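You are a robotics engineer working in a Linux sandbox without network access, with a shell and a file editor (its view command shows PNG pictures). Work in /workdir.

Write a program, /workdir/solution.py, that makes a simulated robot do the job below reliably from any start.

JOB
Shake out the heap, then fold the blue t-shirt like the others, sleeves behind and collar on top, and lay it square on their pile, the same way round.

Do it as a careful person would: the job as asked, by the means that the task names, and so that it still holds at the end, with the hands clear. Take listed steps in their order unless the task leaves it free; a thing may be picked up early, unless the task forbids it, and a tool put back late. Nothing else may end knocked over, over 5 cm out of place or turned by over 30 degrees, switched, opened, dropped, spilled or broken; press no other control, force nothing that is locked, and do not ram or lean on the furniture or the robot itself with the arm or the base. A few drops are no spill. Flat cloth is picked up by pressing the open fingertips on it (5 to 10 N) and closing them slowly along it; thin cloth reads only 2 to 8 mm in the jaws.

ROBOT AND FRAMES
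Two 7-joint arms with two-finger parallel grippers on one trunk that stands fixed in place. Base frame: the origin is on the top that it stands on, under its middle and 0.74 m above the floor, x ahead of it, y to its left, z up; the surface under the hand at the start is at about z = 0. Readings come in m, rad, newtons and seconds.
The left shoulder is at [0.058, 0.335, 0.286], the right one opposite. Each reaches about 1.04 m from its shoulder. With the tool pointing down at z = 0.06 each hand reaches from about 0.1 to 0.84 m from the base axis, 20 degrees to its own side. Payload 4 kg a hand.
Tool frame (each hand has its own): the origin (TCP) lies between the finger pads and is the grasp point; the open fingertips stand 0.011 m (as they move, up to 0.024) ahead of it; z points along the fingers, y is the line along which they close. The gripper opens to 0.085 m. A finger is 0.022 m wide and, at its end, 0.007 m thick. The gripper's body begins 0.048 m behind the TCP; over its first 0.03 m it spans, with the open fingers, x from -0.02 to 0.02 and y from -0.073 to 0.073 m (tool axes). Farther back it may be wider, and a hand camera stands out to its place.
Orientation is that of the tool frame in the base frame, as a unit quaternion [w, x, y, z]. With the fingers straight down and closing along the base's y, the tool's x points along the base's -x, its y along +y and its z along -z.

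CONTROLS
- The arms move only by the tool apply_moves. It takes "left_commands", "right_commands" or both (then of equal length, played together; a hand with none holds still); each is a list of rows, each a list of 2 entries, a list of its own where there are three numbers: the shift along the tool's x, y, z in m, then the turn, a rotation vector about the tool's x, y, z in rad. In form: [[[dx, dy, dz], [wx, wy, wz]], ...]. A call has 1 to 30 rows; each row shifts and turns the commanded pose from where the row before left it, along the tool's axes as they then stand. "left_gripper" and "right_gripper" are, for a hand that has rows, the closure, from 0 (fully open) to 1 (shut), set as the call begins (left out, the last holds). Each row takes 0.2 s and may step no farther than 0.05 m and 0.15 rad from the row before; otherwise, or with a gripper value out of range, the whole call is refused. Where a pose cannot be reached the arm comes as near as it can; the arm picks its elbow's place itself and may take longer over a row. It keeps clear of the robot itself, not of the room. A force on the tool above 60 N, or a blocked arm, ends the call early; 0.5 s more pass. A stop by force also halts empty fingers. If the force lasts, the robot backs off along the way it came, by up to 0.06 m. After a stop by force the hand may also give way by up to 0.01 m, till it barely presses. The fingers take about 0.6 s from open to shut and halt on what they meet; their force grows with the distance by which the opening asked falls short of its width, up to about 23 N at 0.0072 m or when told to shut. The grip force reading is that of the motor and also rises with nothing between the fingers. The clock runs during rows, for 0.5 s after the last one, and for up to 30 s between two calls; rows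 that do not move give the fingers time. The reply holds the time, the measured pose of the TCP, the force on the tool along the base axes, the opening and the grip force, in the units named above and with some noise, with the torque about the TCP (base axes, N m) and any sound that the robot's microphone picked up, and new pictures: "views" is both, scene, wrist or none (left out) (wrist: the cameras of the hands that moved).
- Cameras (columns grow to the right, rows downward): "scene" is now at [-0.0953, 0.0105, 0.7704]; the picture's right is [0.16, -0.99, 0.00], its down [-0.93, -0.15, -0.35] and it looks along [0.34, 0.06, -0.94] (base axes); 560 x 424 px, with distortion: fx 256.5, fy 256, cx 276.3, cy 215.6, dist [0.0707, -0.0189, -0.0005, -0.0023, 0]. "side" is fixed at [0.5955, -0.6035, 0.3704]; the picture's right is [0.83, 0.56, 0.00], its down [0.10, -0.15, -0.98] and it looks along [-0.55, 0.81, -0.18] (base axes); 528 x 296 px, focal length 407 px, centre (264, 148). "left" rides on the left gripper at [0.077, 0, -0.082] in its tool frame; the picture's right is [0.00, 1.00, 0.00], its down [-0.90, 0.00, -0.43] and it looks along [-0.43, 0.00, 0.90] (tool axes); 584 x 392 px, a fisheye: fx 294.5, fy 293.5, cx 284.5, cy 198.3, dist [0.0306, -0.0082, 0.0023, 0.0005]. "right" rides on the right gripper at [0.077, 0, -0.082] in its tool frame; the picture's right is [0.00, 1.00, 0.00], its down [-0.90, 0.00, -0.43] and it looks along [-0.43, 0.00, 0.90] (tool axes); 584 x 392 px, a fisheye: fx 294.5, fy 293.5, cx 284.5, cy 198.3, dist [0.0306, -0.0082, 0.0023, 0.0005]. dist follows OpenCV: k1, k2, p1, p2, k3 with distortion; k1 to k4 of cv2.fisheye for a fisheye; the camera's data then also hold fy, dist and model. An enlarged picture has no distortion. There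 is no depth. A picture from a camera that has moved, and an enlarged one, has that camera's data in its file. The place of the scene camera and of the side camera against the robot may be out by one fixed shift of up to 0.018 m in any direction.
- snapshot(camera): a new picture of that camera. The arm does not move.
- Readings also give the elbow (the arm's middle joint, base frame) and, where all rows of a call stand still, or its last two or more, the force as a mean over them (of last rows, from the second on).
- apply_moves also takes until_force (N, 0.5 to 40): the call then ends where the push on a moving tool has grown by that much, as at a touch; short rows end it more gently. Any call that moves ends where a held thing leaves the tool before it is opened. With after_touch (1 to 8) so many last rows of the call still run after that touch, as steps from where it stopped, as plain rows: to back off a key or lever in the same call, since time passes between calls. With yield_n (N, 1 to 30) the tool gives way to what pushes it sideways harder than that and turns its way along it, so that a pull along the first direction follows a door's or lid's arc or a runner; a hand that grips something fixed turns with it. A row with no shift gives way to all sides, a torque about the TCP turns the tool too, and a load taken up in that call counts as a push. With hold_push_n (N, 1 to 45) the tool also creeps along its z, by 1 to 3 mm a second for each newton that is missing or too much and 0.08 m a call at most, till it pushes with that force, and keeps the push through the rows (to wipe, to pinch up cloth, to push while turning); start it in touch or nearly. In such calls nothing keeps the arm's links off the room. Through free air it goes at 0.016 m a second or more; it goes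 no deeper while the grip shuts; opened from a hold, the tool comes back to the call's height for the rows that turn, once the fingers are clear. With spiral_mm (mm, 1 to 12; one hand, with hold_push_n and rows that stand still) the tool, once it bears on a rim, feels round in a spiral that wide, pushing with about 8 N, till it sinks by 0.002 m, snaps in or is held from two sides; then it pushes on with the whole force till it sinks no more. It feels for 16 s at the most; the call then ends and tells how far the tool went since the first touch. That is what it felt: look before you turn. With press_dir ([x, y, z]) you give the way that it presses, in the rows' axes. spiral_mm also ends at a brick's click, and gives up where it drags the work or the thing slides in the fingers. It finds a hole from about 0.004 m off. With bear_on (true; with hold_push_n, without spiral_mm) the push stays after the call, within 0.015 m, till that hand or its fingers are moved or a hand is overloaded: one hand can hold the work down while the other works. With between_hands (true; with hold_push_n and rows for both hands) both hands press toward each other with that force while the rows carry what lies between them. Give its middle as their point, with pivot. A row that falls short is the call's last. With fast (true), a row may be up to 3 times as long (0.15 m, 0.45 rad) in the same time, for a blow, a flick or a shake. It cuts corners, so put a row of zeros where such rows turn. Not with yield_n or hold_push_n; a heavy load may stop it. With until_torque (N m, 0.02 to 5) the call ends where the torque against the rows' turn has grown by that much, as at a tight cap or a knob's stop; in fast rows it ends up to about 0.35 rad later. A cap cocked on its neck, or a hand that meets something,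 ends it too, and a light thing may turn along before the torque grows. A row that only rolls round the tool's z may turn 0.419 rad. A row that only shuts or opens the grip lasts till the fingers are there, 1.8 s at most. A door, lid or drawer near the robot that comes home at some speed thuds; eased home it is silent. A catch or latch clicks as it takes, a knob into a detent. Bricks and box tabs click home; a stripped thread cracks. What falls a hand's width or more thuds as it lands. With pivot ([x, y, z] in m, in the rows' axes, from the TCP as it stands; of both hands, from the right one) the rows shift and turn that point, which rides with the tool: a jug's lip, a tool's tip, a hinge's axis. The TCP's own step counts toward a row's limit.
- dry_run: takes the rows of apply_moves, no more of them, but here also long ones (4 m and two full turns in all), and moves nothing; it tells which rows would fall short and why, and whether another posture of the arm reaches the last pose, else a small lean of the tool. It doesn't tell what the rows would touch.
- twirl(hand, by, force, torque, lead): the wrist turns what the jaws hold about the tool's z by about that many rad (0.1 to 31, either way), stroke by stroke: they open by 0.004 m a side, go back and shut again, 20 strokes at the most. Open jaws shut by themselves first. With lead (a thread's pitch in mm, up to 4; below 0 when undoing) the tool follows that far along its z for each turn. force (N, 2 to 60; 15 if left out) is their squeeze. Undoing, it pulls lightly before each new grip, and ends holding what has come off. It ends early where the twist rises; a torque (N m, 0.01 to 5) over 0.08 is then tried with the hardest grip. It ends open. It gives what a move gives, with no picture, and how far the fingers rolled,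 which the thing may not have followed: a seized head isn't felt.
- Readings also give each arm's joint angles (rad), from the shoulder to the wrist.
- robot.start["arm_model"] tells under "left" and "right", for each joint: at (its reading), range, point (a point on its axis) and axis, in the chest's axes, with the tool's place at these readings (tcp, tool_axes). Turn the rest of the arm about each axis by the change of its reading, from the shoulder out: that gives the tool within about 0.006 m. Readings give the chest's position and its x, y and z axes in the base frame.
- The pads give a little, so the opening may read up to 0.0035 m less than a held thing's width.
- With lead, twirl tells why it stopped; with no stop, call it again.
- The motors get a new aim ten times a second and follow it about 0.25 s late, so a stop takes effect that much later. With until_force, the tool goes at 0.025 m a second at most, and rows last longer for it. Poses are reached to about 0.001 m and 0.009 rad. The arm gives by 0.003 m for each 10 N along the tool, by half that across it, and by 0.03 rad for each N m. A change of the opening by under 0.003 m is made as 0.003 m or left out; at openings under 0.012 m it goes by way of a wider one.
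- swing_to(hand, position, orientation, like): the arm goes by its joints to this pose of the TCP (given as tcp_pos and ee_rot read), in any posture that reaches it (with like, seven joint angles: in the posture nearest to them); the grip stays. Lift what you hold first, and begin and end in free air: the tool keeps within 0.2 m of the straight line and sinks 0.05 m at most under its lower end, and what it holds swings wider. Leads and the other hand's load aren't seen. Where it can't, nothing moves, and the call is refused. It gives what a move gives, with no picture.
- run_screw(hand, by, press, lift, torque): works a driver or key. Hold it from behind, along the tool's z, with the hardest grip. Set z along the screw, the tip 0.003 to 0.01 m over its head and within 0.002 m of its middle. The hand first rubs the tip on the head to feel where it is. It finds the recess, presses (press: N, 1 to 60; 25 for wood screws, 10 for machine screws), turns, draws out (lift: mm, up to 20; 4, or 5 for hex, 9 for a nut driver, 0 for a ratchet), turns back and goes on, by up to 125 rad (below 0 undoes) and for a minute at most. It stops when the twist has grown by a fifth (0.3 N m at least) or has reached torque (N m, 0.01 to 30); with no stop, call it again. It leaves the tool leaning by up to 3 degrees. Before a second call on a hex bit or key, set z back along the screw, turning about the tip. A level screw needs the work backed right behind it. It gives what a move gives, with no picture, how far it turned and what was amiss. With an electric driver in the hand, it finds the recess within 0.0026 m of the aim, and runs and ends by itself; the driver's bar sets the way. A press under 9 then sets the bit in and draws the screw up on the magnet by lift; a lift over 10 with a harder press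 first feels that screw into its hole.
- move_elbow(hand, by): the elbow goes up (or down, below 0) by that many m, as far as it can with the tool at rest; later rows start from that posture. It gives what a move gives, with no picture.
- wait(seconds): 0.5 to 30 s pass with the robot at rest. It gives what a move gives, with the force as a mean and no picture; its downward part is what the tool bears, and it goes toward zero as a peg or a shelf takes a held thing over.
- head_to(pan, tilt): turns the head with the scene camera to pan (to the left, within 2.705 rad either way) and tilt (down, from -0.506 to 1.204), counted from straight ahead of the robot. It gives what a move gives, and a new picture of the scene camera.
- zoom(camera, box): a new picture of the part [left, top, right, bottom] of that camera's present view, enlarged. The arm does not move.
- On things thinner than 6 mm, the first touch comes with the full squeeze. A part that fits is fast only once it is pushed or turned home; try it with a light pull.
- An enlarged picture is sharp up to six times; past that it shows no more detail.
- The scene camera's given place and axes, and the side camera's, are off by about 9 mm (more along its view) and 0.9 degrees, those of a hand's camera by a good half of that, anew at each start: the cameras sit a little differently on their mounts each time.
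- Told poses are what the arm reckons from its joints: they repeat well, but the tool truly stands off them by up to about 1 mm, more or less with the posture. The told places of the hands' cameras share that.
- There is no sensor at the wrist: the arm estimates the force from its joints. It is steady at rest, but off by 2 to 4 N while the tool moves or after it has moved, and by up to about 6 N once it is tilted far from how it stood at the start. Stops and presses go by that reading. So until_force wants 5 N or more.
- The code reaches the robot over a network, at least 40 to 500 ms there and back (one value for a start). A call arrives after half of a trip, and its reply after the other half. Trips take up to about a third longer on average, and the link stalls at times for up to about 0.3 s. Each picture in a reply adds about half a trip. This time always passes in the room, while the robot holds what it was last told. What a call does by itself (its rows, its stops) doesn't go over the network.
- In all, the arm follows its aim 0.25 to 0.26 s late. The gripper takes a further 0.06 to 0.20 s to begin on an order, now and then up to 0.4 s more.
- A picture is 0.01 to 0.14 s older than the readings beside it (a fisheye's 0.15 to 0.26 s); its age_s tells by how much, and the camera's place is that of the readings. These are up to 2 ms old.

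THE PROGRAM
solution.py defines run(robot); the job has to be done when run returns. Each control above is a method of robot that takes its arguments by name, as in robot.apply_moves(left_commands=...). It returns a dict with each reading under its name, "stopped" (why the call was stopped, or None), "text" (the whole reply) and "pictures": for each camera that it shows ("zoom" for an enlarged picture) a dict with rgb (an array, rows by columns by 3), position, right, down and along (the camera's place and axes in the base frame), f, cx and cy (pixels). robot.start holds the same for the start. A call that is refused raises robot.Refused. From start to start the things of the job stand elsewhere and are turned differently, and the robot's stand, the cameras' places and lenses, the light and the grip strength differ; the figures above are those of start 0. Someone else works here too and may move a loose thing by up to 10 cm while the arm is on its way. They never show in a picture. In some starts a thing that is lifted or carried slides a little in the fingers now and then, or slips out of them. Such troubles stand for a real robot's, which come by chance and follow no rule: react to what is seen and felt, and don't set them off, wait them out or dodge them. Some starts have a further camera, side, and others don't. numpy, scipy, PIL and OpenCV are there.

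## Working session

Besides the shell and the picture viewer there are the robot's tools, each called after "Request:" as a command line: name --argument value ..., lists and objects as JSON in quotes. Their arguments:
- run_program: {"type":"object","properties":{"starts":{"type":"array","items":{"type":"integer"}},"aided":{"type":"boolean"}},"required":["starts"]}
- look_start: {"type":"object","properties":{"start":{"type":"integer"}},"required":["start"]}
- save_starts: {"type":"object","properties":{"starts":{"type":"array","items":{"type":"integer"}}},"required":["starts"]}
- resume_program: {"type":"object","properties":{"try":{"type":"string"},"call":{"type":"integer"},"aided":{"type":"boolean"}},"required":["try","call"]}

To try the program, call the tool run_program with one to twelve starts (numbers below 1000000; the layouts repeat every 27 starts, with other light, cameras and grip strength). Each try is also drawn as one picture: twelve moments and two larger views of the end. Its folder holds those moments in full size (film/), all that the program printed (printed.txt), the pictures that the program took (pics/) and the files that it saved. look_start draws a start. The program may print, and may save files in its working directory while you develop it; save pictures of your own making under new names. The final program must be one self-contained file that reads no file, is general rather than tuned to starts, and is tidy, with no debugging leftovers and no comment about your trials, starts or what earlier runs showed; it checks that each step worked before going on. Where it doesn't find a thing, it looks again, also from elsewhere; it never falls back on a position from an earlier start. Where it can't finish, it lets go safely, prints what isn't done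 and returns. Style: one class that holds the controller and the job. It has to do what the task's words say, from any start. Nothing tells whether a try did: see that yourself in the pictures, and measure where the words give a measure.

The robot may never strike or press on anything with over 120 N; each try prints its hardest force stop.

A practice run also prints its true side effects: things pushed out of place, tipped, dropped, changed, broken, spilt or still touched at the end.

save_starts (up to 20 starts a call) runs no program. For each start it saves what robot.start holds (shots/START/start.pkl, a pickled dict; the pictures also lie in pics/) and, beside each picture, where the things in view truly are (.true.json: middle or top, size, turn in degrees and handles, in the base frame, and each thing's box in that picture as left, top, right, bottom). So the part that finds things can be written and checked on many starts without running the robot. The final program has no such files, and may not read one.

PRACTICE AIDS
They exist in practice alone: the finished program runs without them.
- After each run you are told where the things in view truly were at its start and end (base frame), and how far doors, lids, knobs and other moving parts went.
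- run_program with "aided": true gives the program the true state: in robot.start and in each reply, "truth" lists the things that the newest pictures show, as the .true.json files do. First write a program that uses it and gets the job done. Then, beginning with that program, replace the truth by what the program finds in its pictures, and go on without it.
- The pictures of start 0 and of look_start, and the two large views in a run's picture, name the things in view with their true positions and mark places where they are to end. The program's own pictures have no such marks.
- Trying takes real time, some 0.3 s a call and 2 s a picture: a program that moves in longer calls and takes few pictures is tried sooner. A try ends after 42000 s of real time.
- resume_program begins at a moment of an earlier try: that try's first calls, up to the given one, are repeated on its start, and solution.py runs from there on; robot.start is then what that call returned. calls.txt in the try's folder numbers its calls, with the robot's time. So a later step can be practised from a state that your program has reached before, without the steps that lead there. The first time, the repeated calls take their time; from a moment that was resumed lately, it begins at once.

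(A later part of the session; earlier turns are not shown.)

View /workdir/pics/t.png

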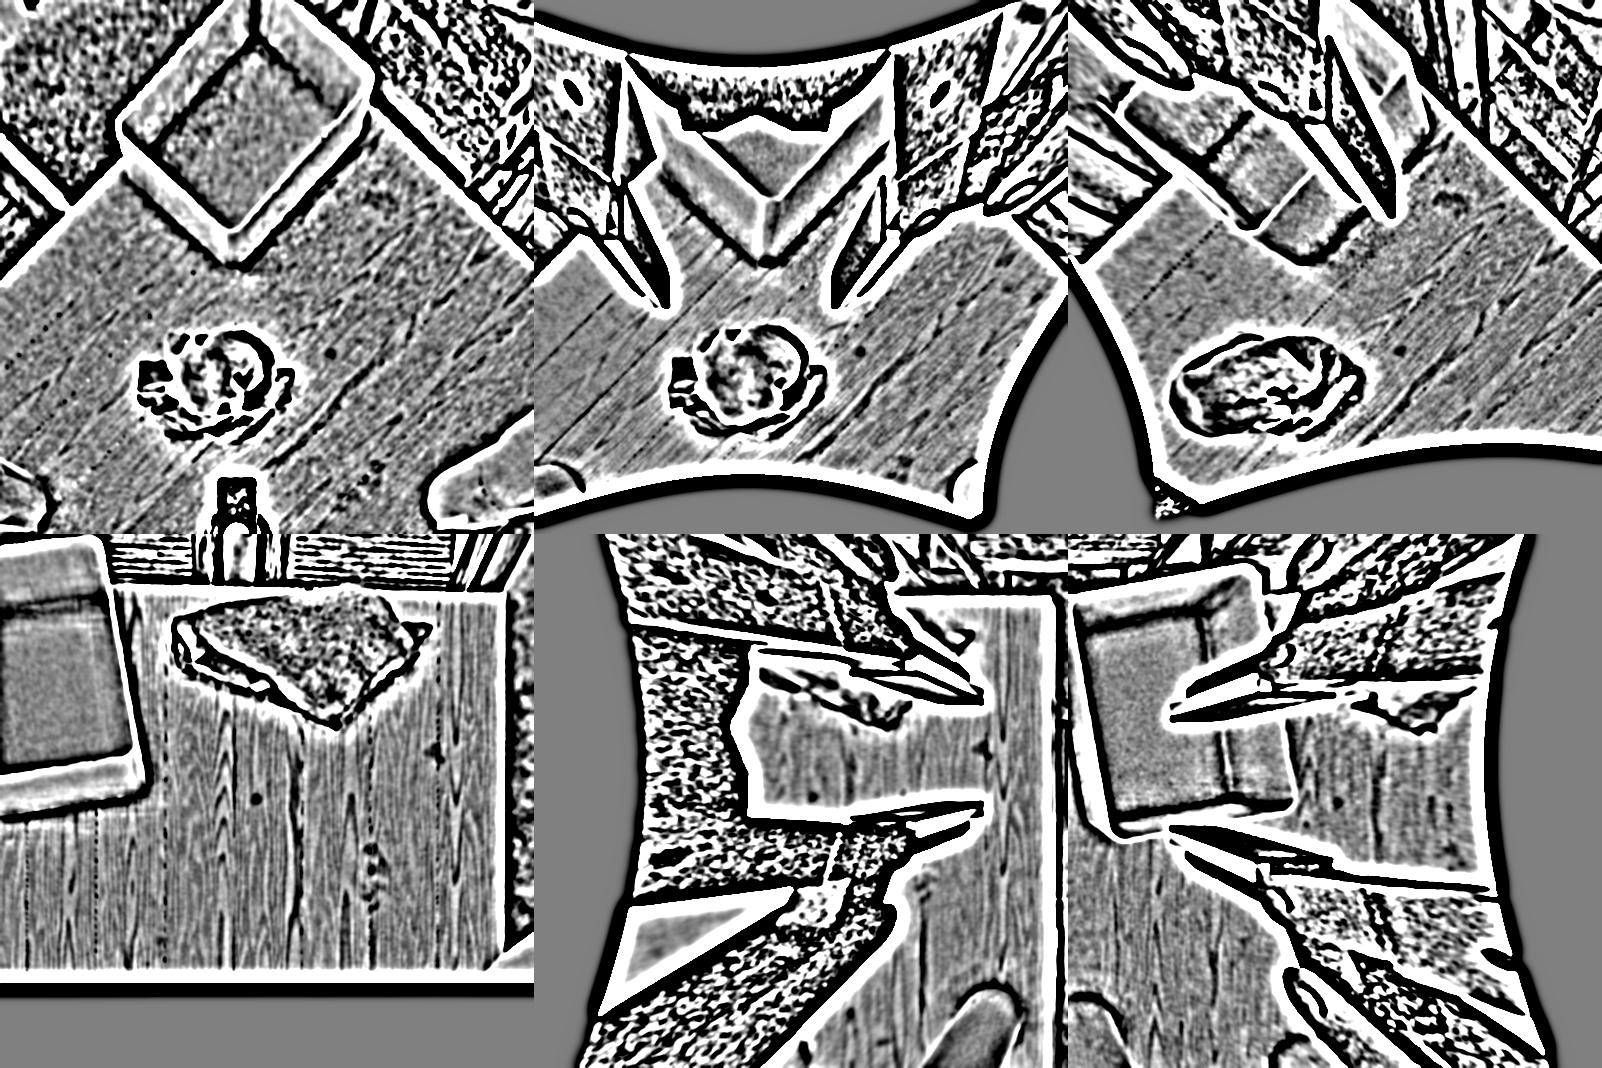

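```bash
cd /workdir; ls; ls dev runs; wc -l dev/*.py; cat dev/kin.py dev/lib1.py
```

```text
dev
pics
runs
shots
solution.py
start0
dev:
e1.py
e2.py
e3.py
geo.py
kin.py
layouts.py
lib0.py
lib1.py
mock0.py

runs:
003_start1
004_start0
004_start13
004_start16
004_start19
004_start2
004_start24
004_start25
004_start3
004_start5
004_start6
004_start7
004_start9
005_start1
005_start100
005_start19
005_start4
005_start46
005_start73
   17 dev/e1.py
    7 dev/e2.py
   73 dev/e3.py
   23 dev/geo.py
   34 dev/kin.py
   12 dev/layouts.py
   39 dev/lib0.py
   61 dev/lib1.py
   47 dev/mock0.py
  313 total
import numpy as np
from scipy.spatial.transform import Rotation as Rot
def rotm(axis, a):
    x,y,z=axis; c,s=np.cos(a),np.sin(a); C=1-c
    return np.array([[c+x*x*C,x*y*C-z*s,x*z*C+y*s],[y*x*C+z*s,c+y*y*C,y*z*C-x*s],[z*x*C-y*s,z*y*C+x*s,c+z*z*C]])
class Arm:
    def __init__(s, start, h):
        m=start['arm_model'][h]; c=np.array(start['chest position'])
        s.at=np.array(m['at']); s.rng=np.array(m['range']); s.pt=np.array(m['point'])+c
        s.ax=np.array(m['axis']); s.ax/=np.linalg.norm(s.ax,axis=1)[:,None]
        s.tcp=np.array(m['tcp'])+c; s.R=Rot.from_matrix(np.array(m['tool_axes']).T).as_matrix()
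    def fk(s,q):
        R=np.eye(3); t=np.zeros(3); P=[];A=[]
        for i in range(7):
            P.append(R@s.pt[i]+t); A.append(R@s.ax[i])
            Ri=rotm(s.ax[i],q[i]-s.at[i]); t=t+R@(s.pt[i]-Ri@s.pt[i]); R=R@Ri
        return R@s.tcp+t, R@s.R, np.array(P), np.array(A)
    def ik(s,p,R,q,it=30):
        q=np.array(q,float)
        for k in range(it):
            p0,R0,P,A=s.fk(q)
            e=np.r_[p-p0,0.3*Rot.from_matrix(R@R0.T).as_rotvec()]
            if np.linalg.norm(e)<1e-4: break
            J=np.vstack([np.cross(A,p0-P).T,0.3*A.T])
            w=np.ones(7)
            for _ in range(3):
                dq=w*(J.T@np.linalg.solve((J*w)@J.T+1e-4*np.eye(6),e))
                bad=((q+dq<s.rng[:,0])|(q+dq>s.rng[:,1]))&(w>0)
                if not bad.any(): break
                w[bad]=0
            dq*=min(1,0.3/max(np.abs(dq).max(),1e-9))
            q=np.clip(q+dq,s.rng[:,0],s.rng[:,1])
        p0,R0,P,A=s.fk(q)
        return q,np.linalg.norm(p-p0),Rot.from_matrix(R@R0.T).magnitude()
import cv2, time, json, os, sys
def down(yaw, lean=(0,0)):
    """tool down; jaws close along yaw+90deg; lean: horizontal vector (rad) towards which the wrist leans"""
    R = Rot.from_rotvec([-lean[1], lean[0], 0]) * Rot.from_euler('z', yaw) * Rot.from_quat([0, 1, 0, 0])
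    return R
def ahead(g): return 0.024 - 0.057 * (1 - np.sqrt(1 - ((g / 2 - 0.005) / 0.057) ** 2))
H = ('left', 'right')
class Ctl:
    def __init__(s, robot):
        s.r = robot; s.last = robot.start; s.n = 0; s.truth = robot.start.get('truth')
        s.arm = {h: Arm(robot.start, h) for h in H}
    def pose(s, h):
        q = s.last[h + '_ee_rot']
        return np.array(s.last[h + '_tcp_pos']), Rot.from_quat([q[1], q[2], q[3], q[0]])
    def call(s, name, tag='', **kw):
        t = time.time(); s.n += 1
        out = getattr(s.r, name)(**kw)
        if 'left_tcp_pos' in out: s.last = out
        print('%d [%s %s] clock %s real %.1f stopped %s' % (s.n, name, tag, out.get('clock'), time.time() - t, out.get('stopped')))
        if 'left_tcp_pos' in out: s.show()
        for l in out['text'].split('\n'):
            if not l.startswith(('clock', 'left_', 'right_', 'chest', 'head pan', 'left joints', 'right joints')): print('     |', l)
        if out.get('truth'):
            s.truth = out['truth']; t = s.shirt()
            if t: print('     T', t['own_corners'], t['neck'], t['lies_open'], t['top_z'])
        sys.stdout.flush()
        return out
    def shirt(s):
        for t in s.truth:
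            if 'shirt' in t['name']: return t
    def show(s):
        for h in H:
            print('    ', h[0], s.last[h + '_tcp_pos'], 'F', s.last[h + '_force'], 'gap', s.last[h + '_finger_gap'], s.last[h + '_finger_force'], s.last[h+'_joint angles'])
    def swing(s, h, p, R):
        a = s.arm[h]; d = np.array(p)[:2] - a.pt[0][:2]; az = np.arctan2(d[1], d[0]); best = None
        for j7 in (-2, 0, 2):
            q, e1, e2 = a.ik(np.array(p), R.as_matrix(), [az * a.ax[0][2], 0.4, 0, 1.7, 0, 1.0, j7], 60)
            c = 100 * (e1 + e2) + abs(q[2]) + abs(q[4])
            if best is None or c < best[0]: best = (c, q)
        x = R.as_quat()
        return s.call('swing_to', hand=h, position=[float(v) for v in p], orientation=[float(x[i]) for i in (3, 0, 1, 2)], like=[float(v) for v in best[1]])
    def path(s, ways, tag='', step=0.048, astep=0.14, **kw):
        """ways: list of {hand:(pos,rot)} or (that, rows) or int (rows of rest)"""
        hs = [h for h in H if any(h in (w[0] if isinstance(w, tuple) else w) for w in ways if not isinstance(w, int))] or list(kw.pop('hands', H))
        cur = {h: s.pose(h) for h in hs}; rows = {h: [] for h in hs}
        for w in ways:
            if isinstance(w, int):
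                for h in hs: rows[h] += [[[0, 0, 0], [0, 0, 0]]] * w
                continue
            w, n = w if isinstance(w, tuple) else (w, 1)
            w = {h: w.get(h, cur[h]) for h in hs}
            for h in hs:
                n = max(n, int(np.ceil(np.linalg.norm(np.array(w[h][0]) - cur[h][0]) / step)), int(np.ceil((cur[h][1].inv() * w[h][1]).magnitude() / astep)))
            for h in hs:
                p0, R0 = cur[h]; p, R = w[h]; r = (R0.inv() * R).as_rotvec() / n; d = (np.array(p) - p0) / n
                rows[h] += [[(R0 * Rot.from_rotvec(r * i)).inv().apply(d).tolist(), r.tolist()] for i in range(n)]
                cur[h] = (np.array(p, float), R)
        n = len(rows[hs[0]])
        for i in range(0, n, 30):
            out = s.call('apply_moves', tag, **{h + '_commands': rows[h][i:i + 30] for h in hs}, **kw)
        return out
```

```bash
cd /workdir; cat dev/e3.py dev/geo.py dev/layouts.py dev/mock0.py
```

```text
def run(robot):
    c = Ctl(robot)
    st = int(os.environ.get('ST') or os.getcwd().split('start')[-1])
    V = {19: dict(g=0.04, pinch='sep', shake='v', lay='out'), 46: dict(g=0.06, pinch='one', shake='h', lay='fling'),
         73: dict(g=0.03, pinch='pos', shake=None, lay='out'), 100: dict(g=0.05, pinch='slow', shake='h', lay='in'),
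         1: dict(g=0.04, pinch='one', shake='v', lay='near'), 4: dict(g=0.085, pinch='sep', shake='h', lay='near')}[st]
    print(V)
    yaw = {'left': -np.pi / 2, 'right': np.pi / 2}; sg = {'left': 1, 'right': -1}
    g = V['g']
    def pinch(P, R):
        z0 = ahead(g)
        c.path([{h: ([*P[h], z0 + 0.04], R[h]) for h in H}], 'hover', views='both', left_gripper=1 - g / 0.085, right_gripper=1 - g / 0.085)
        if V['pinch'] == 'pos':
            c.path([({h: ([*P[h], z0 - 0.001], R[h]) for h in H}, 2)], 'down')
            c.path([1, {h: ([*P[h], 0.024 - 0.001], R[h]) for h in H}, 1], 'shut', left_gripper=1, right_gripper=1, views='wrist')
            return
        c.path([({h: ([*P[h], z0 + 0.004], R[h]) for h in H}, 2)], 'down')
        if V['pinch'] != 'one': c.path([3], 'press', hold_push_n=7)
        if V['pinch'] == 'slow': c.path([1], 'half', hold_push_n=7, left_gripper=1 - g / 0.17, right_gripper=1 - g / 0.17)
        c.path([4], 'shut', hold_push_n=7, left_gripper=1, right_gripper=1, views='wrist')
    t = c.shirt(); tips = sorted([np.array(p[:2]) for p in t['own_corners'][2:]], key=lambda p: -p[1])
    cen = np.array(t['centre'][:2])
    P = {h: p + 0.018 * (cen - p) / np.linalg.norm(cen - p) for h, p in zip(H, tips)}
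    c.call('head_to', pan=0.0, tilt=1.05)
    R = {h: down(yaw[h]) for h in H}
    if st % 27 == 19: R['left'] = down(yaw['left'], (0, -0.15))
    c.swing('right', [0.4, -0.2, 0.3], R['right']); c.swing('left', [0.35, 0.2, 0.3], R['left'])
    c.path([{h: ([*P[h], 0.16], R[h]) for h in H}], 'above', left_gripper=1 - g / 0.085, right_gripper=1 - g / 0.085)
    pinch(P, R)
    yc = -0.12 if st % 27 == 19 else 0.0
    def at(x, z, w, lean=0.0, side=0.0):
        return {h: ([x, yc + sg[h] * w / 2, z], down(yaw[h], (lean, side * sg[h]))) for h in H}
    c.path([{h: ([*P[h], 0.12], R[h]) for h in H}, at(0.33, 0.47, 0.34, -0.2, 0.2)], 'lift', views='both')
    c.path([(at(0.33, 0.47, 0.54, -0.2, 0.2), 20)], 'stretch', until_force=5, views='both')
    w = c.pose('left')[0][1] - c.pose('right')[0][1] - 0.008; print('width', w)
    top = lambda x, z: at(x, z, w, -0.2, 0.2)
    if V['shake'] == 'v':
        c.path([top(0.33, 0.47), top(0.33, 0.37), top(0.33, 0.49), top(0.33, 0.37), top(0.33, 0.49), top(0.33, 0.47)], 'shake', step=0.145, astep=0.4, fast=True, views='scene')
    elif V['shake'] == 'h':
        c.path([top(0.33, 0.47), top(0.43, 0.47), top(0.31, 0.47), top(0.43, 0.47), top(0.31, 0.47), top(0.33, 0.47)], 'shake', step=0.145, astep=0.4, fast=True, views='scene')
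    c.call('zoom', camera='scene', box=[100, 40, 460, 312])
    if V['lay'] == 'out':
        c.path([at(0.22, 0.42, w, -0.1, 0.1), at(0.24, 0.36, w), at(0.60, 0.035, w, -0.3), at(0.63, 0.035, w, -0.3)], 'lay', views='both')
    elif V['lay'] == 'in':
        c.path([at(0.62, 0.42, w, -0.6), at(0.60, 0.36, w, -0.6), at(0.33, 0.035, w, 0.1), at(0.27, 0.035, w, 0.25)], 'lay', views='both')
    elif V['lay'] == 'fling':
        c.path([at(0.30, 0.45, w, -0.1), at(0.44, 0.45, w, -0.3), at(0.58, 0.40, w, -0.5), at(0.58, 0.30, w, -0.5), at(0.50, 0.18, w, -0.3), at(0.42, 0.06, w, -0.1), at(0.36, 0.035, w, 0), (at(0.27, 0.035, w, 0.25), 2)], 'fling', step=0.148, astep=0.4, fast=True, views='both')
    else:
        c.path([at(0.37, 0.42, w, -0.2), at(0.37, 0.32, w), at(0.2, 0.06, w, 0.45, -0.2), at(0.14, 0.04, w, 0.55, -0.3)], 'lay', views='both')
    cur = {h: c.pose(h) for h in H}
    c.path([2, {h: (cur[h][0] + [0, 0, 0.1], cur[h][1]) for h in H}, {h: ([0.45, sg[h] * 0.42 - 0.05, 0.3], down(yaw[h])) for h in H}], 'release', left_gripper=0.5, right_gripper=0.5, views='both')
    c.call('zoom', camera='scene', box=[160, 60, 440, 272])
    c.call('wait', seconds=1)
    c.call('snapshot', camera='side')
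    if st % 27 != 19: return
    t = c.shirt(); K = np.array(t['own_corners'])[:, :2]; neck = np.array(t['neck'][:2]); hem = K[:2].mean(0)
    u = (hem - neck) / np.linalg.norm(hem - neck); L = np.linalg.norm(hem - neck); v = np.array([-u[1], u[0]]); v *= np.sign(v[1])
    P = {h: neck + 0.03 * u + sg[h] * 0.11 * v for h in H}
    R = {h: down(yaw[h]) for h in H}
    if np.hypot(*(P['right'] - [0.06, -0.33])) < 0.26: R['right'] = down(yaw['right'], (0.25, 0))
    c.path([{h: ([*P[h], 0.12], R[h]) for h in H}], 'above')
    pinch(P, R)
    D = max(L - 0.06, 0.2); way = []
    for f, z in ((0.1, 0.09), (0.5, 0.15), (0.85, 0.1), (1, 0.035)):
        way.append({})
        for h in H:
            p = P[h] + f * D * u; d = p - [0.06, 0.33 * sg[h]]; r = np.linalg.norm(d)
            way[-1][h] = ([*p, z], down(yaw[h], d / r * np.clip((0.28 - r) / 0.3, 0, 0.6)))
    c.path(way[:2], 'fold1', views='both'); c.path(way[2:], 'fold2', views='both')
    cur = {h: c.pose(h) for h in H}
    c.path([2, {h: (cur[h][0] + [0, 0, 0.1], cur[h][1]) for h in H}, {h: ([0.45, sg[h] * 0.35 - 0.1, 0.3], down(yaw[h])) for h in H}], 'release', left_gripper=0.5, right_gripper=0.5, views='both')
    c.call('zoom', camera='scene', box=[160, 60, 440, 272])
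    c.call('snapshot', camera='side')
import numpy as np, cv2, pickle, json
def project(p, P):
    P=np.asarray(P,float); d=P-np.asarray(p['position'])
    x=d@np.asarray(p['right']); y=d@np.asarray(p['down']); z=d@np.asarray(p['along'])
    fx=p['f']; fy=p.get('fy',fx); k=p.get('dist')
    if p.get('model')=='fisheye':
        r=np.hypot(x,y); th=np.arctan2(r,z); t2=th*th
        td=th*(1+t2*(k[0]+t2*(k[1]+t2*(k[2]+t2*k[3]))))
        s=td/np.maximum(r,1e-9); a=x*s; b=y*s; ok=th<1.35
    else:
        ok=z>1e-3; zz=np.where(ok,z,1); a=x/zz; b=y/zz
        if k is not None:
            r2=a*a+b*b; ok&=r2<3.0; s=1+r2*(k[0]+r2*(k[1]+r2*k[4]))
            a,b=a*s+2*k[2]*a*b+k[3]*(r2+2*a*a), b*s+k[2]*(r2+2*b*b)+2*k[3]*a*b
    u=np.where(ok,fx*a+p['cx'],-1e4); v=np.where(ok,fy*b+p['cy'],-1e4)
    return np.stack([u,v],-1)
def topview(p,x0,x1,y0,y1,res,z=0):
    xs=np.arange(x1,x0,-res); ys=np.arange(y1,y0,-res)
    X,Y=np.meshgrid(xs,ys,indexing='ij')
    uv=project(p,np.stack([X,Y,np.full_like(X,z)],-1)).astype(np.float32)
    return cv2.remap(p['rgb'],uv[...,0],uv[...,1],cv2.INTER_LINEAR)
def loadpic(path):
    p=json.load(open(path[:-4]+'.json')); p['rgb']=cv2.imread(path)[:,:,::-1].copy(); return p
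import json, numpy as np
def R2(a): return np.array([[np.cos(a),-np.sin(a)],[np.sin(a),np.cos(a)]])
def layout(i):
    t=json.load(open(f'/workdir/shots/{i%27}/pics/000_scene.true.json'))['things']
    sh=[a for a in t if 'shirt' in a['name']][0]; b=[a for a in t if 'basin' in a['name']][0]
    ang=0 if i%27==19 else -np.pi/4
    c=np.array(sh['centre'][:2]); varB=sh['neck'][0]>c[0]
    cen=c-R2(ang)@(np.array([0.145,0.048]) if varB else np.array([0.135,0.032]))
    return dict(table=(cen,ang,(0.6,0.4)),basin=(np.array(b['centre'][:2]),np.radians(b['yaw']),(0.1475,0.1125)),heap=c,varB=varB,truth=t)
def sdbox(P,c,a,h,r=0):
    q=np.abs((P-c)@R2(a))-np.array(h)+r
    return np.linalg.norm(np.maximum(q,0),axis=-1)+np.minimum(q.max(-1),0)-r
import pickle, json, sys, os, numpy as np
from kin import *
class Refused(Exception): pass
class Mock:
    Refused=Refused
    def __init__(s,st):
        s.start=pickle.load(open(f'/workdir/shots/{st%27}/start.pkl','rb'))
        s.start['truth']=json.load(open(f'/workdir/shots/{st%27}/pics/000_scene.true.json'))['things']
        s.arm={h:Arm(s.start,h) for h in ('left','right')}; s.q={h:np.array(s.start[h+'_joint angles']) for h in s.arm}; s.t=0; s.hook=None
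    def rep(s,txt=''):
        o=dict(clock=round(s.t,1),stopped=None,text='clock\n'+txt if txt else 'clock',pictures={})
        for h in s.arm:
            p,R,P,A=s.arm[h].fk(s.q[h]); x=Rot.from_matrix(R).as_quat()
            o.update({h+'_tcp_pos':p.round(4).tolist(),h+'_ee_rot':x[[3,0,1,2]].tolist(),h+'_force':0,h+'_finger_gap':0,h+'_finger_force':0,h+'_joint angles':s.q[h].round(2).tolist()})
        if s.hook: s.hook(s,o)
        return o
    def apply_moves(s,**kw):
        txt=''
        for h in s.arm:
            rows=kw.get(h+'_commands')
            if rows is None: continue
            assert 1<=len(rows)<=30; n=len(rows); k=3 if kw.get('fast') else 1
            p,R,_,_=s.arm[h].fk(s.q[h])
            for i,(d,w) in enumerate(rows):
                assert np.linalg.norm(d)<=0.05*k and np.linalg.norm(w)<=0.15*k
                p=p+R@d; R=R@Rot.from_rotvec(w).as_matrix()
                s.q[h],e1,e2=s.arm[h].ik(p,R,s.q[h])
                if e1>0.002 or e2>0.01: txt+=f'SHORT {h} row {i} {e1:.3f} {e2:.3f} {s.q[h].round(2)}\n'
        s.t+=0.2*n+0.8
        return s.rep(txt)
    def swing_to(s,hand,position,orientation,like=None):
        s.q[hand],e1,e2=s.arm[hand].ik(np.array(position),Rot.from_quat(np.array(orientation)[[1,2,3,0]]).as_matrix(),like); s.t+=3
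        return s.rep('SHORT swing' if e1>0.002 or e2>0.01 else '')
    def head_to(s,**k): s.t+=2; return s.rep()
    def wait(s,seconds): s.t+=seconds; return s.rep()
    def zoom(s,**k): return dict(text='clock')
    snapshot=zoom
if __name__=='__main__':
    ns={}; exec(open('/workdir/solution.py').read(),ns)
    for st in sys.argv[1:]:
        os.environ['ST']=st; m=Mock(int(st))
        def hook(s,o):
            if s.t>22:
                a,b=(0.65,0.22) if st in('19','73') else (0.25,0.68)
                o['truth']=[dict(name='shirt',own_corners=[[b,0.03,0],[b,-0.27,0],[a,0.1,0],[a,-0.34,0]],neck=[a,-0.12,0],lies_open=1,top_z=0)]
        m.hook=hook
        ns['run'](m)
```

```bash
cd /workdir; ls pics runs/005_start1 runs/005_start1/pics runs/004_start0/pics; cat shots/1/pics/000_scene.true.json; echo; cat shots/1/pics/000_scene.json; cat runs/005_start1/calls.txt | cut -c1-200
```

```text
pics:
sheet0.png
sheet1.png
sheet2.png
t.png

runs/004_start0/pics:
000_left.json
000_left.png
000_right.json
000_right.png
000_scene.json
000_scene.png
000_side.json
000_side.png
001_scene.json
001_scene.png
002_scene.json
002_scene.png

runs/005_start1:
calls.txt
film
film.png
pics
printed.txt
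solution.py

runs/005_start1/pics:
000_left.json
000_left.png
000_right.json
000_right.png
000_scene.json
000_scene.png
000_side.json
000_side.png
001_scene.json
001_scene.png
007_left.json
007_left.png
007_right.json
007_right.png
007_scene.json
007_scene.png
009_left.json
009_left.png
009_right.json
009_right.png
011_left.json
011_left.png
011_right.json
011_right.png
011_scene.json
011_scene.png
012_left.json
012_left.png
012_right.json
012_right.png
012_scene.json
012_scene.png
013_scene.json
013_scene.png
014_zoom.json
014_zoom.png
015_left.json
015_left.png
015_right.json
015_right.png
015_scene.json
015_scene.png
016_left.json
016_left.png
016_right.json
016_right.png
016_scene.json
016_scene.png
017_zoom.json
017_zoom.png
019_side.json
019_side.png
{"time_s": 0.0, "things": [{"name": "blue t-shirt", "centre": [0.224, 0.033, 0.033], "corners": [[0.254, -0.085, 0.004], [0.31, 0.099, 0.008], [0.194, 0.138, 0.03], [0.162, -0.033, 0.004]], "top_z": 0.116, "own_corners": [[0.275, -0.02, 0.002], [0.226, 0.021, 0.002], [0.263, 0.131, 0.001], [0.209, -0.063, 0.001]], "lies_open": 0.2, "neck": [0.173, 0.109, 0.002], "box": [225, 229, 300, 281]}, {"name": "washing basin", "centre": [0.584, -0.014, 0.043], "size": [0.295, 0.225, 0.085], "yaw": -43.0, "tilt": 0, "foot_top_z": [0.0, 0.085], "box": [223, 117, 320, 206]}]}
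{"position": [-0.0793, -0.0032, 0.7817], "right": [-0.0398, -0.9992, 0.0], "down": [-0.872, 0.0347, -0.4883], "along": [0.4879, -0.0194, -0.8727], "f": 259.7, "cx": 276.3, "cy": 215.6, "fy": 259.1, "dist": [0.0707, -0.0189, -0.0005, -0.0023, 0], "model": "radial", "age_s": 0.04}1 1.2 s head_to
2 14.7 s swing_to
3 27.9 s swing_to
4 29.9 s apply_moves
5 31.2 s apply_moves
6 32.4 s apply_moves
7 38.6 s apply_moves
8 41.6 s apply_moves
9 44.4 s apply_moves
10 47.2 s apply_moves
11 47.5 s zoom
12 51.0 s apply_moves
13 56.9 s apply_moves
14 57.2 s zoom
15 58.9 s wait
16 59.0 s snapshot
```

View /workdir/start0/pics/000_scene.png

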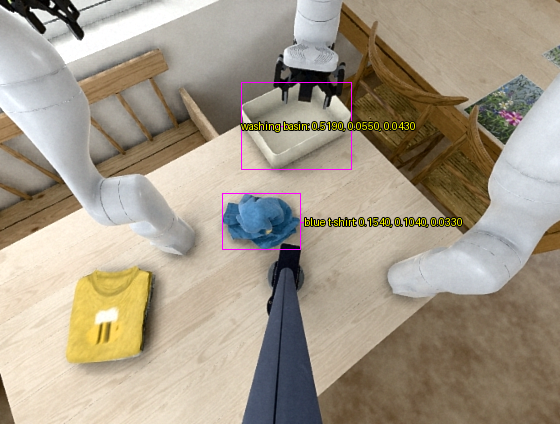

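View /workdir/runs/005_start1/film.png

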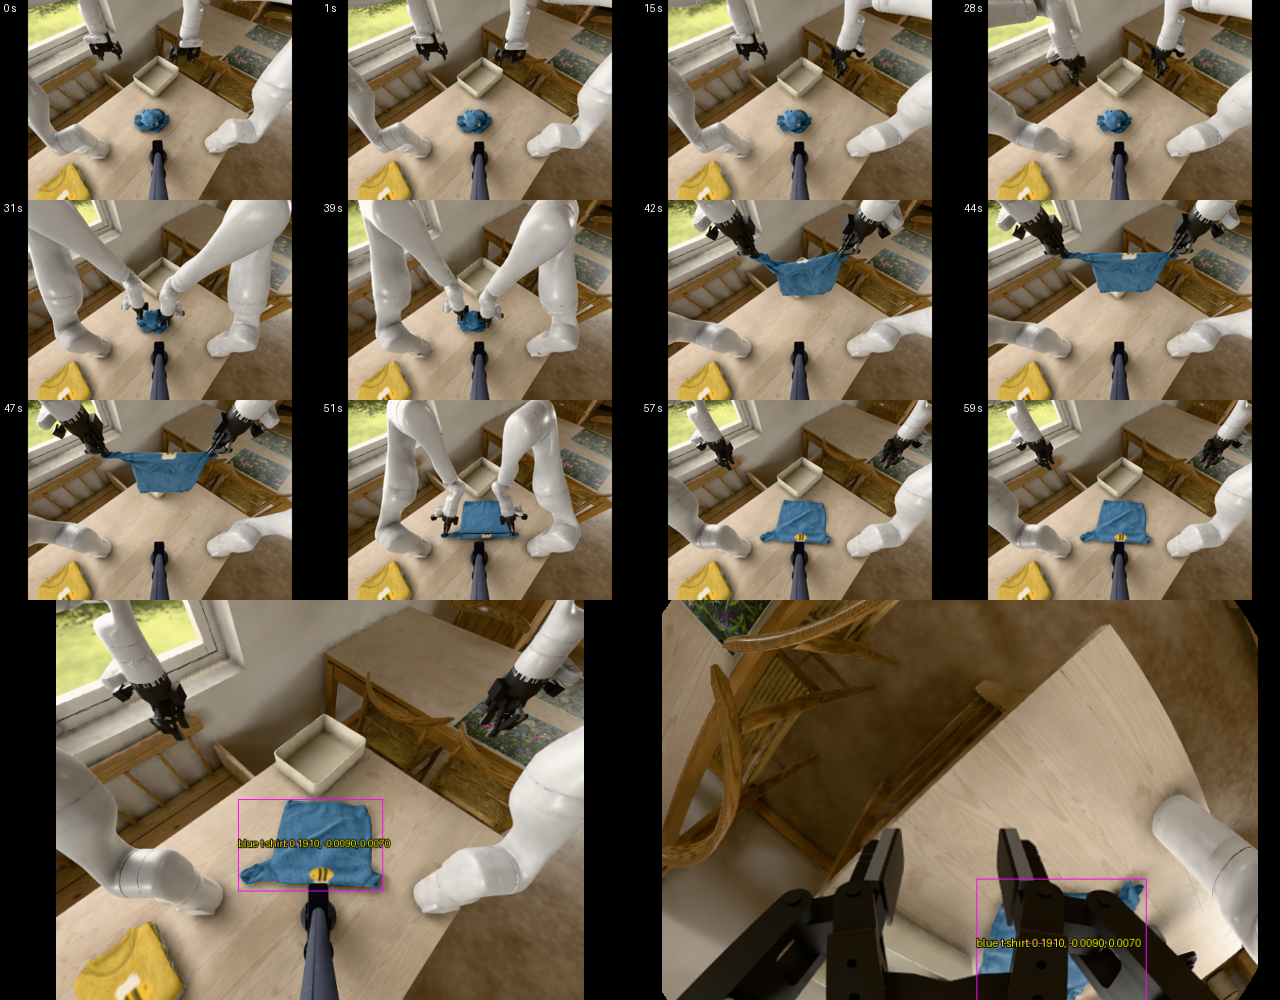

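```bash
cd /workdir; python3 -c "
import cv2,numpy as np
ims=[]
for s in (1,4):
    row=[]
    for n in ('007_scene','011_scene','013_scene','016_scene'):
        im=cv2.imread(f'runs/005_start{s}/pics/{n}.png')
        if im is None:
            import glob; print(sorted(glob.glob(f'runs/005_start{s}/pics/*scene.png'))); im=np.zeros((424,560,3),np.uint8)
        row.append(im[40:340,100:460])
    ims.append(np.hstack(row))
cv2.imwrite('pics/t.png',np.vstack(ims))
"; cat runs/005_start1/printed.txt | cut -c1-220 | head -90
```

```text
['runs/005_start4/pics/000_scene.png', 'runs/005_start4/pics/001_scene.png', 'runs/005_start4/pics/007_scene.png', 'runs/005_start4/pics/012_scene.png', 'runs/005_start4/pics/013_scene.png', 'runs/005_start4/pics/014_scene.png', 'runs/005_start4/pics/016_scene.png', 'runs/005_start4/pics/017_scene.png']
{'g': 0.04, 'pinch': 'one', 'shake': 'v', 'lay': 'near'}
1 [head_to ] clock 1.2 real 4.8 stopped None
     l [0.4881, 0.2384, 0.3025] F [0.0, 0.0, 0.0] gap 0.0852 0.1 [-0.532, 0.66, -1.353, 1.461, 0.642, 1.525, 2.344]
     r [0.4338, -0.1525, 0.3107] F [0.0, -0.1, 0.1] gap 0.0852 0.1 [-0.131, 0.361, -0.81, 1.524, 0.264, 1.37, 2.442]
     T [[0.275, -0.02, 0.002], [0.226, 0.021, 0.002], [0.263, 0.131, 0.001], [0.209, -0.063, 0.001]] [0.173, 0.109, 0.002] 0.2 0.116
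2 [swing_to ] clock 14.7 real 47.6 stopped None
     l [0.4881, 0.2385, 0.3025] F [0.1, 0.0, 0.0] gap 0.0852 0.0 [-0.532, 0.658, -1.353, 1.461, 0.641, 1.525, 2.344]
     r [0.3998, -0.1996, 0.3001] F [-0.2, -0.7, 1.6] gap 0.0852 0.1 [0.318, 0.152, -0.054, 1.716, 0.01, 1.272, -1.943]
     T [[0.275, -0.02, 0.002], [0.226, 0.021, 0.002], [0.263, 0.131, 0.001], [0.209, -0.063, 0.001]] [0.173, 0.109, 0.002] 0.2 0.116
3 [swing_to ] clock 27.9 real 59.3 stopped None
     l [0.35, 0.2003, 0.2997] F [0.3, 0.5, -0.4] gap 0.0852 0.1 [0.274, 0.051, -0.152, 1.834, 0.01, 1.26, -1.998]
     r [0.3998, -0.1997, 0.3001] F [-0.3, -0.6, 1.9] gap 0.0852 0.1 [0.318, 0.152, -0.054, 1.716, 0.01, 1.272, -1.943]
     T [[0.275, -0.02, 0.002], [0.226, 0.021, 0.002], [0.263, 0.131, 0.001], [0.209, -0.063, 0.001]] [0.173, 0.109, 0.002] 0.2 0.116
4 [apply_moves above] clock 29.9 real 5.3 stopped None
     l [0.2564, 0.1136, 0.1606] F [0.4, 1.0, 0.7] gap 0.0403 0.1 [0.56, 0.201, -0.312, 2.199, 0.093, 0.75, -2.506]
     r [0.2113, -0.0452, 0.1599] F [1.1, -2.2, 0.8] gap 0.0403 0.0 [0.841, 0.262, -0.29, 2.114, 0.11, 0.778, -2.77]
     T [[0.275, -0.02, 0.002], [0.226, 0.021, 0.002], [0.263, 0.131, 0.001], [0.209, -0.063, 0.001]] [0.173, 0.109, 0.002] 0.2 0.116
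5 [apply_moves hover] clock 31.2 real 14.6 stopped None
     l [0.2553, 0.1135, 0.0616] F [0.1, -0.1, 0.2] gap 0.0403 0.0 [0.67, 0.459, -0.201, 2.33, 0.229, 0.372, -2.637]
     r [0.2124, -0.0453, 0.0626] F [2.1, -0.9, 2.2] gap 0.0403 0.0 [0.988, 0.485, -0.115, 2.238, 0.131, 0.426, -2.78]
     T [[0.275, -0.02, 0.002], [0.226, 0.021, 0.002], [0.263, 0.131, 0.001], [0.209, -0.063, 0.001]] [0.173, 0.109, 0.002] 0.2 0.115
6 [apply_moves down] clock 32.4 real 30.9 stopped None
     l [0.257, 0.1146, 0.0261] F [0.3, -0.4, 0.9] gap 0.0403 0.3 [0.737, 0.565, -0.115, 2.361, 0.278, 0.223, -2.677]
     r [0.2118, -0.045, 0.0277] F [0.2, -3.1, 7.3] gap 0.0403 0.0 [1.066, 0.581, -0.01, 2.262, 0.005, 0.3, -2.651]
     T [[0.275, -0.02, 0.002], [0.226, 0.021, 0.002], [0.263, 0.131, 0.001], [0.209, -0.062, 0.001]] [0.173, 0.109, 0.002] 0.2 0.11
7 [apply_moves shut] clock 38.6 real 365.2 stopped None
     l [0.2572, 0.1144, 0.0265] F [-1.0, 0.2, 6.8] gap 0.0031 30.8 [0.737, 0.564, -0.117, 2.36, 0.274, 0.227, -2.674]
     r [0.2122, -0.0444, 0.0296] F [0.0, 0.0, 6.9] gap 0.0077 15.0 [1.07, 0.574, -0.007, 2.264, 0.003, 0.298, -2.651]
     T [[0.275, -0.02, 0.002], [0.226, 0.022, 0.002], [0.257, 0.135, 0.001], [0.21, -0.064, 0.01]] [0.173, 0.109, 0.002] 0.19 0.107
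8 [apply_moves lift] clock 41.6 real 141.9 stopped None
     l [0.329, 0.1688, 0.4675] F [0.3, 0.3, -1.4] gap 0.0031 30.8 [0.353, -0.18, -0.072, 1.541, -0.108, 1.518, -2.002]
     r [0.3307, -0.1688, 0.4678] F [1.3, -1.3, 1.1] gap 0.0077 13.8 [0.784, -0.19, 0.251, 1.545, -0.024, 1.511, -2.101]
     T [[0.359, -0.185, 0.185], [0.344, 0.101, 0.161], [0.335, 0.183, 0.439], [0.333, -0.184, 0.444]] [0.321, 0.001, 0.335] 0.17 0.461
9 [apply_moves stretch] clock 44.4 real 76.9 stopped stopped in row 10 (right hand): the force on the tool changed by as much as was asked; the commanded pose now lies on the row's line, as far along as the tool got
     l [0.3298, 0.2073, 0.468] F [-0.2, -1.2, 0.4] gap 0.0031 31.0 [0.312, -0.213, 0.019, 1.566, -0.127, 1.541, -1.873]
     r [0.3308, -0.2071, 0.4684] F [2.8, 3.2, 1.5] gap 0.0077 13.9 [0.785, -0.239, 0.344, 1.571, -0.016, 1.532, -2.012]
     | stopped in row 10 (right hand): the force on the tool changed by as much as was asked; the commanded pose now lies on the row's line, as far along as the tool got
     T [[0.353, -0.176, 0.19], [0.346, 0.112, 0.188], [0.335, 0.222, 0.439], [0.333, -0.222, 0.444]] [0.338, -0.015, 0.358] 0.14 0.462
width 0.4064
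10 [apply_moves shake] clock 47.2 real 75.3 stopped None
     l [0.3298, 0.2037, 0.4714] F [0.4, -2.0, 0.6] gap 0.0031 30.8 [0.318, -0.211, 0.016, 1.555, -0.129, 1.545, -1.885]
     r [0.3303, -0.2032, 0.4706] F [-1.8, 0.2, 3.2] gap 0.0077 14.3 [0.752, -0.232, 0.309, 1.562, -0.023, 1.536, -2.014]
     T [[0.352, -0.176, 0.19], [0.344, 0.113, 0.187], [0.336, 0.218, 0.442], [0.333, -0.219, 0.446]] [0.337, -0.014, 0.356] 0.14 0.465
11 [zoom ] clock None real 7.7 stopped None
     | 1.57 times; it has an f, cx and cy of its own
     T [[0.349, -0.178, 0.189], [0.346, 0.113, 0.187], [0.335, 0.218, 0.442], [0.333, -0.219, 0.446]] [0.338, -0.014, 0.356] 0.14 0.465
12 [apply_moves lay] clock 51.0 real 108.1 stopped None
     l [0.1426, 0.2014, 0.0391] F [1.3, -6.3, 0.3] gap 0.0031 30.9 [0.611, 0.728, -0.154, 2.278, -0.068, 0.742, -2.267]
     r [0.1425, -0.2037, 0.0397] F [1.7, 6.3, 3.0] gap 0.0072 12.6 [0.848, 0.719, 0.171, 2.288, -0.311, 0.785, -1.963]
     T [[0.379, -0.178, 0.003], [0.382, 0.104, 0.013], [0.131, 0.228, 0.023], [0.129, -0.229, 0.026]] [0.199, -0.022, 0.002] 0.63 0.042
13 [apply_moves release] clock 56.9 real 104.8 stopped None
     l [0.4501, 0.371, 0.2988] F [-1.4, 0.7, -0.5] gap 0.0432 0.1 [0.012, 0.22, 0.145, 1.635, -0.026, 1.295, -1.431]
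     r [0.4515, -0.4685, 0.2992] F [0.6, -2.3, 2.1] gap 0.042 0.0 [0.101, 0.293, 0.59, 1.578, -0.155, 1.325, -1.059]
     T [[0.36, -0.178, 0.003], [0.393, 0.11, 0.013], [0.125, 0.234, 0.001], [0.087, -0.174, 0.011]] [0.208, 0.006, 0.002] 0.67 0.03
14 [zoom ] clock None real 1.9 stopped None
     | 2.01 times; it has an f, cx and cy of its own
     T [[0.36, -0.178, 0.003], [0.393, 0.11, 0.013], [0.125, 0.234, 0.001], [0.087, -0.174, 0.011]] [0.208, 0.006, 0.002] 0.67 0.03
15 [wait ] clock 58.9 real 4.4 stopped None
     l [0.4501, 0.371, 0.2988] F [-1.5, 0.8, -0.5] gap 0.0432 0.0 [0.012, 0.22, 0.145, 1.635, -0.026, 1.295, -1.431]
     r [0.4515, -0.4686, 0.2992] F [0.8, -2.2, 2.2] gap 0.042 0.1 [0.101, 0.293, 0.59, 1.578, -0.155, 1.325, -1.061]
     T [[0.36, -0.178, 0.003], [0.393, 0.11, 0.013], [0.125, 0.234, 0.001], [0.087, -0.174, 0.011]] [0.208, 0.006, 0.002] 0.67 0.03
16 [snapshot ] clock None real 1.3 stopped None
     | taken
     T [[0.36, -0.178, 0.003], [0.393, 0.11, 0.013], [0.125, 0.234, 0.001], [0.087, -0.174, 0.011]] [0.208, 0.006, 0.002] 0.67 0.03[ WARN:0@0.058] global loadsave.cpp:275 findDecoder imread_('runs/005_start4/pics/011_scene.png'): can't open/read file: check file path/integrity
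```

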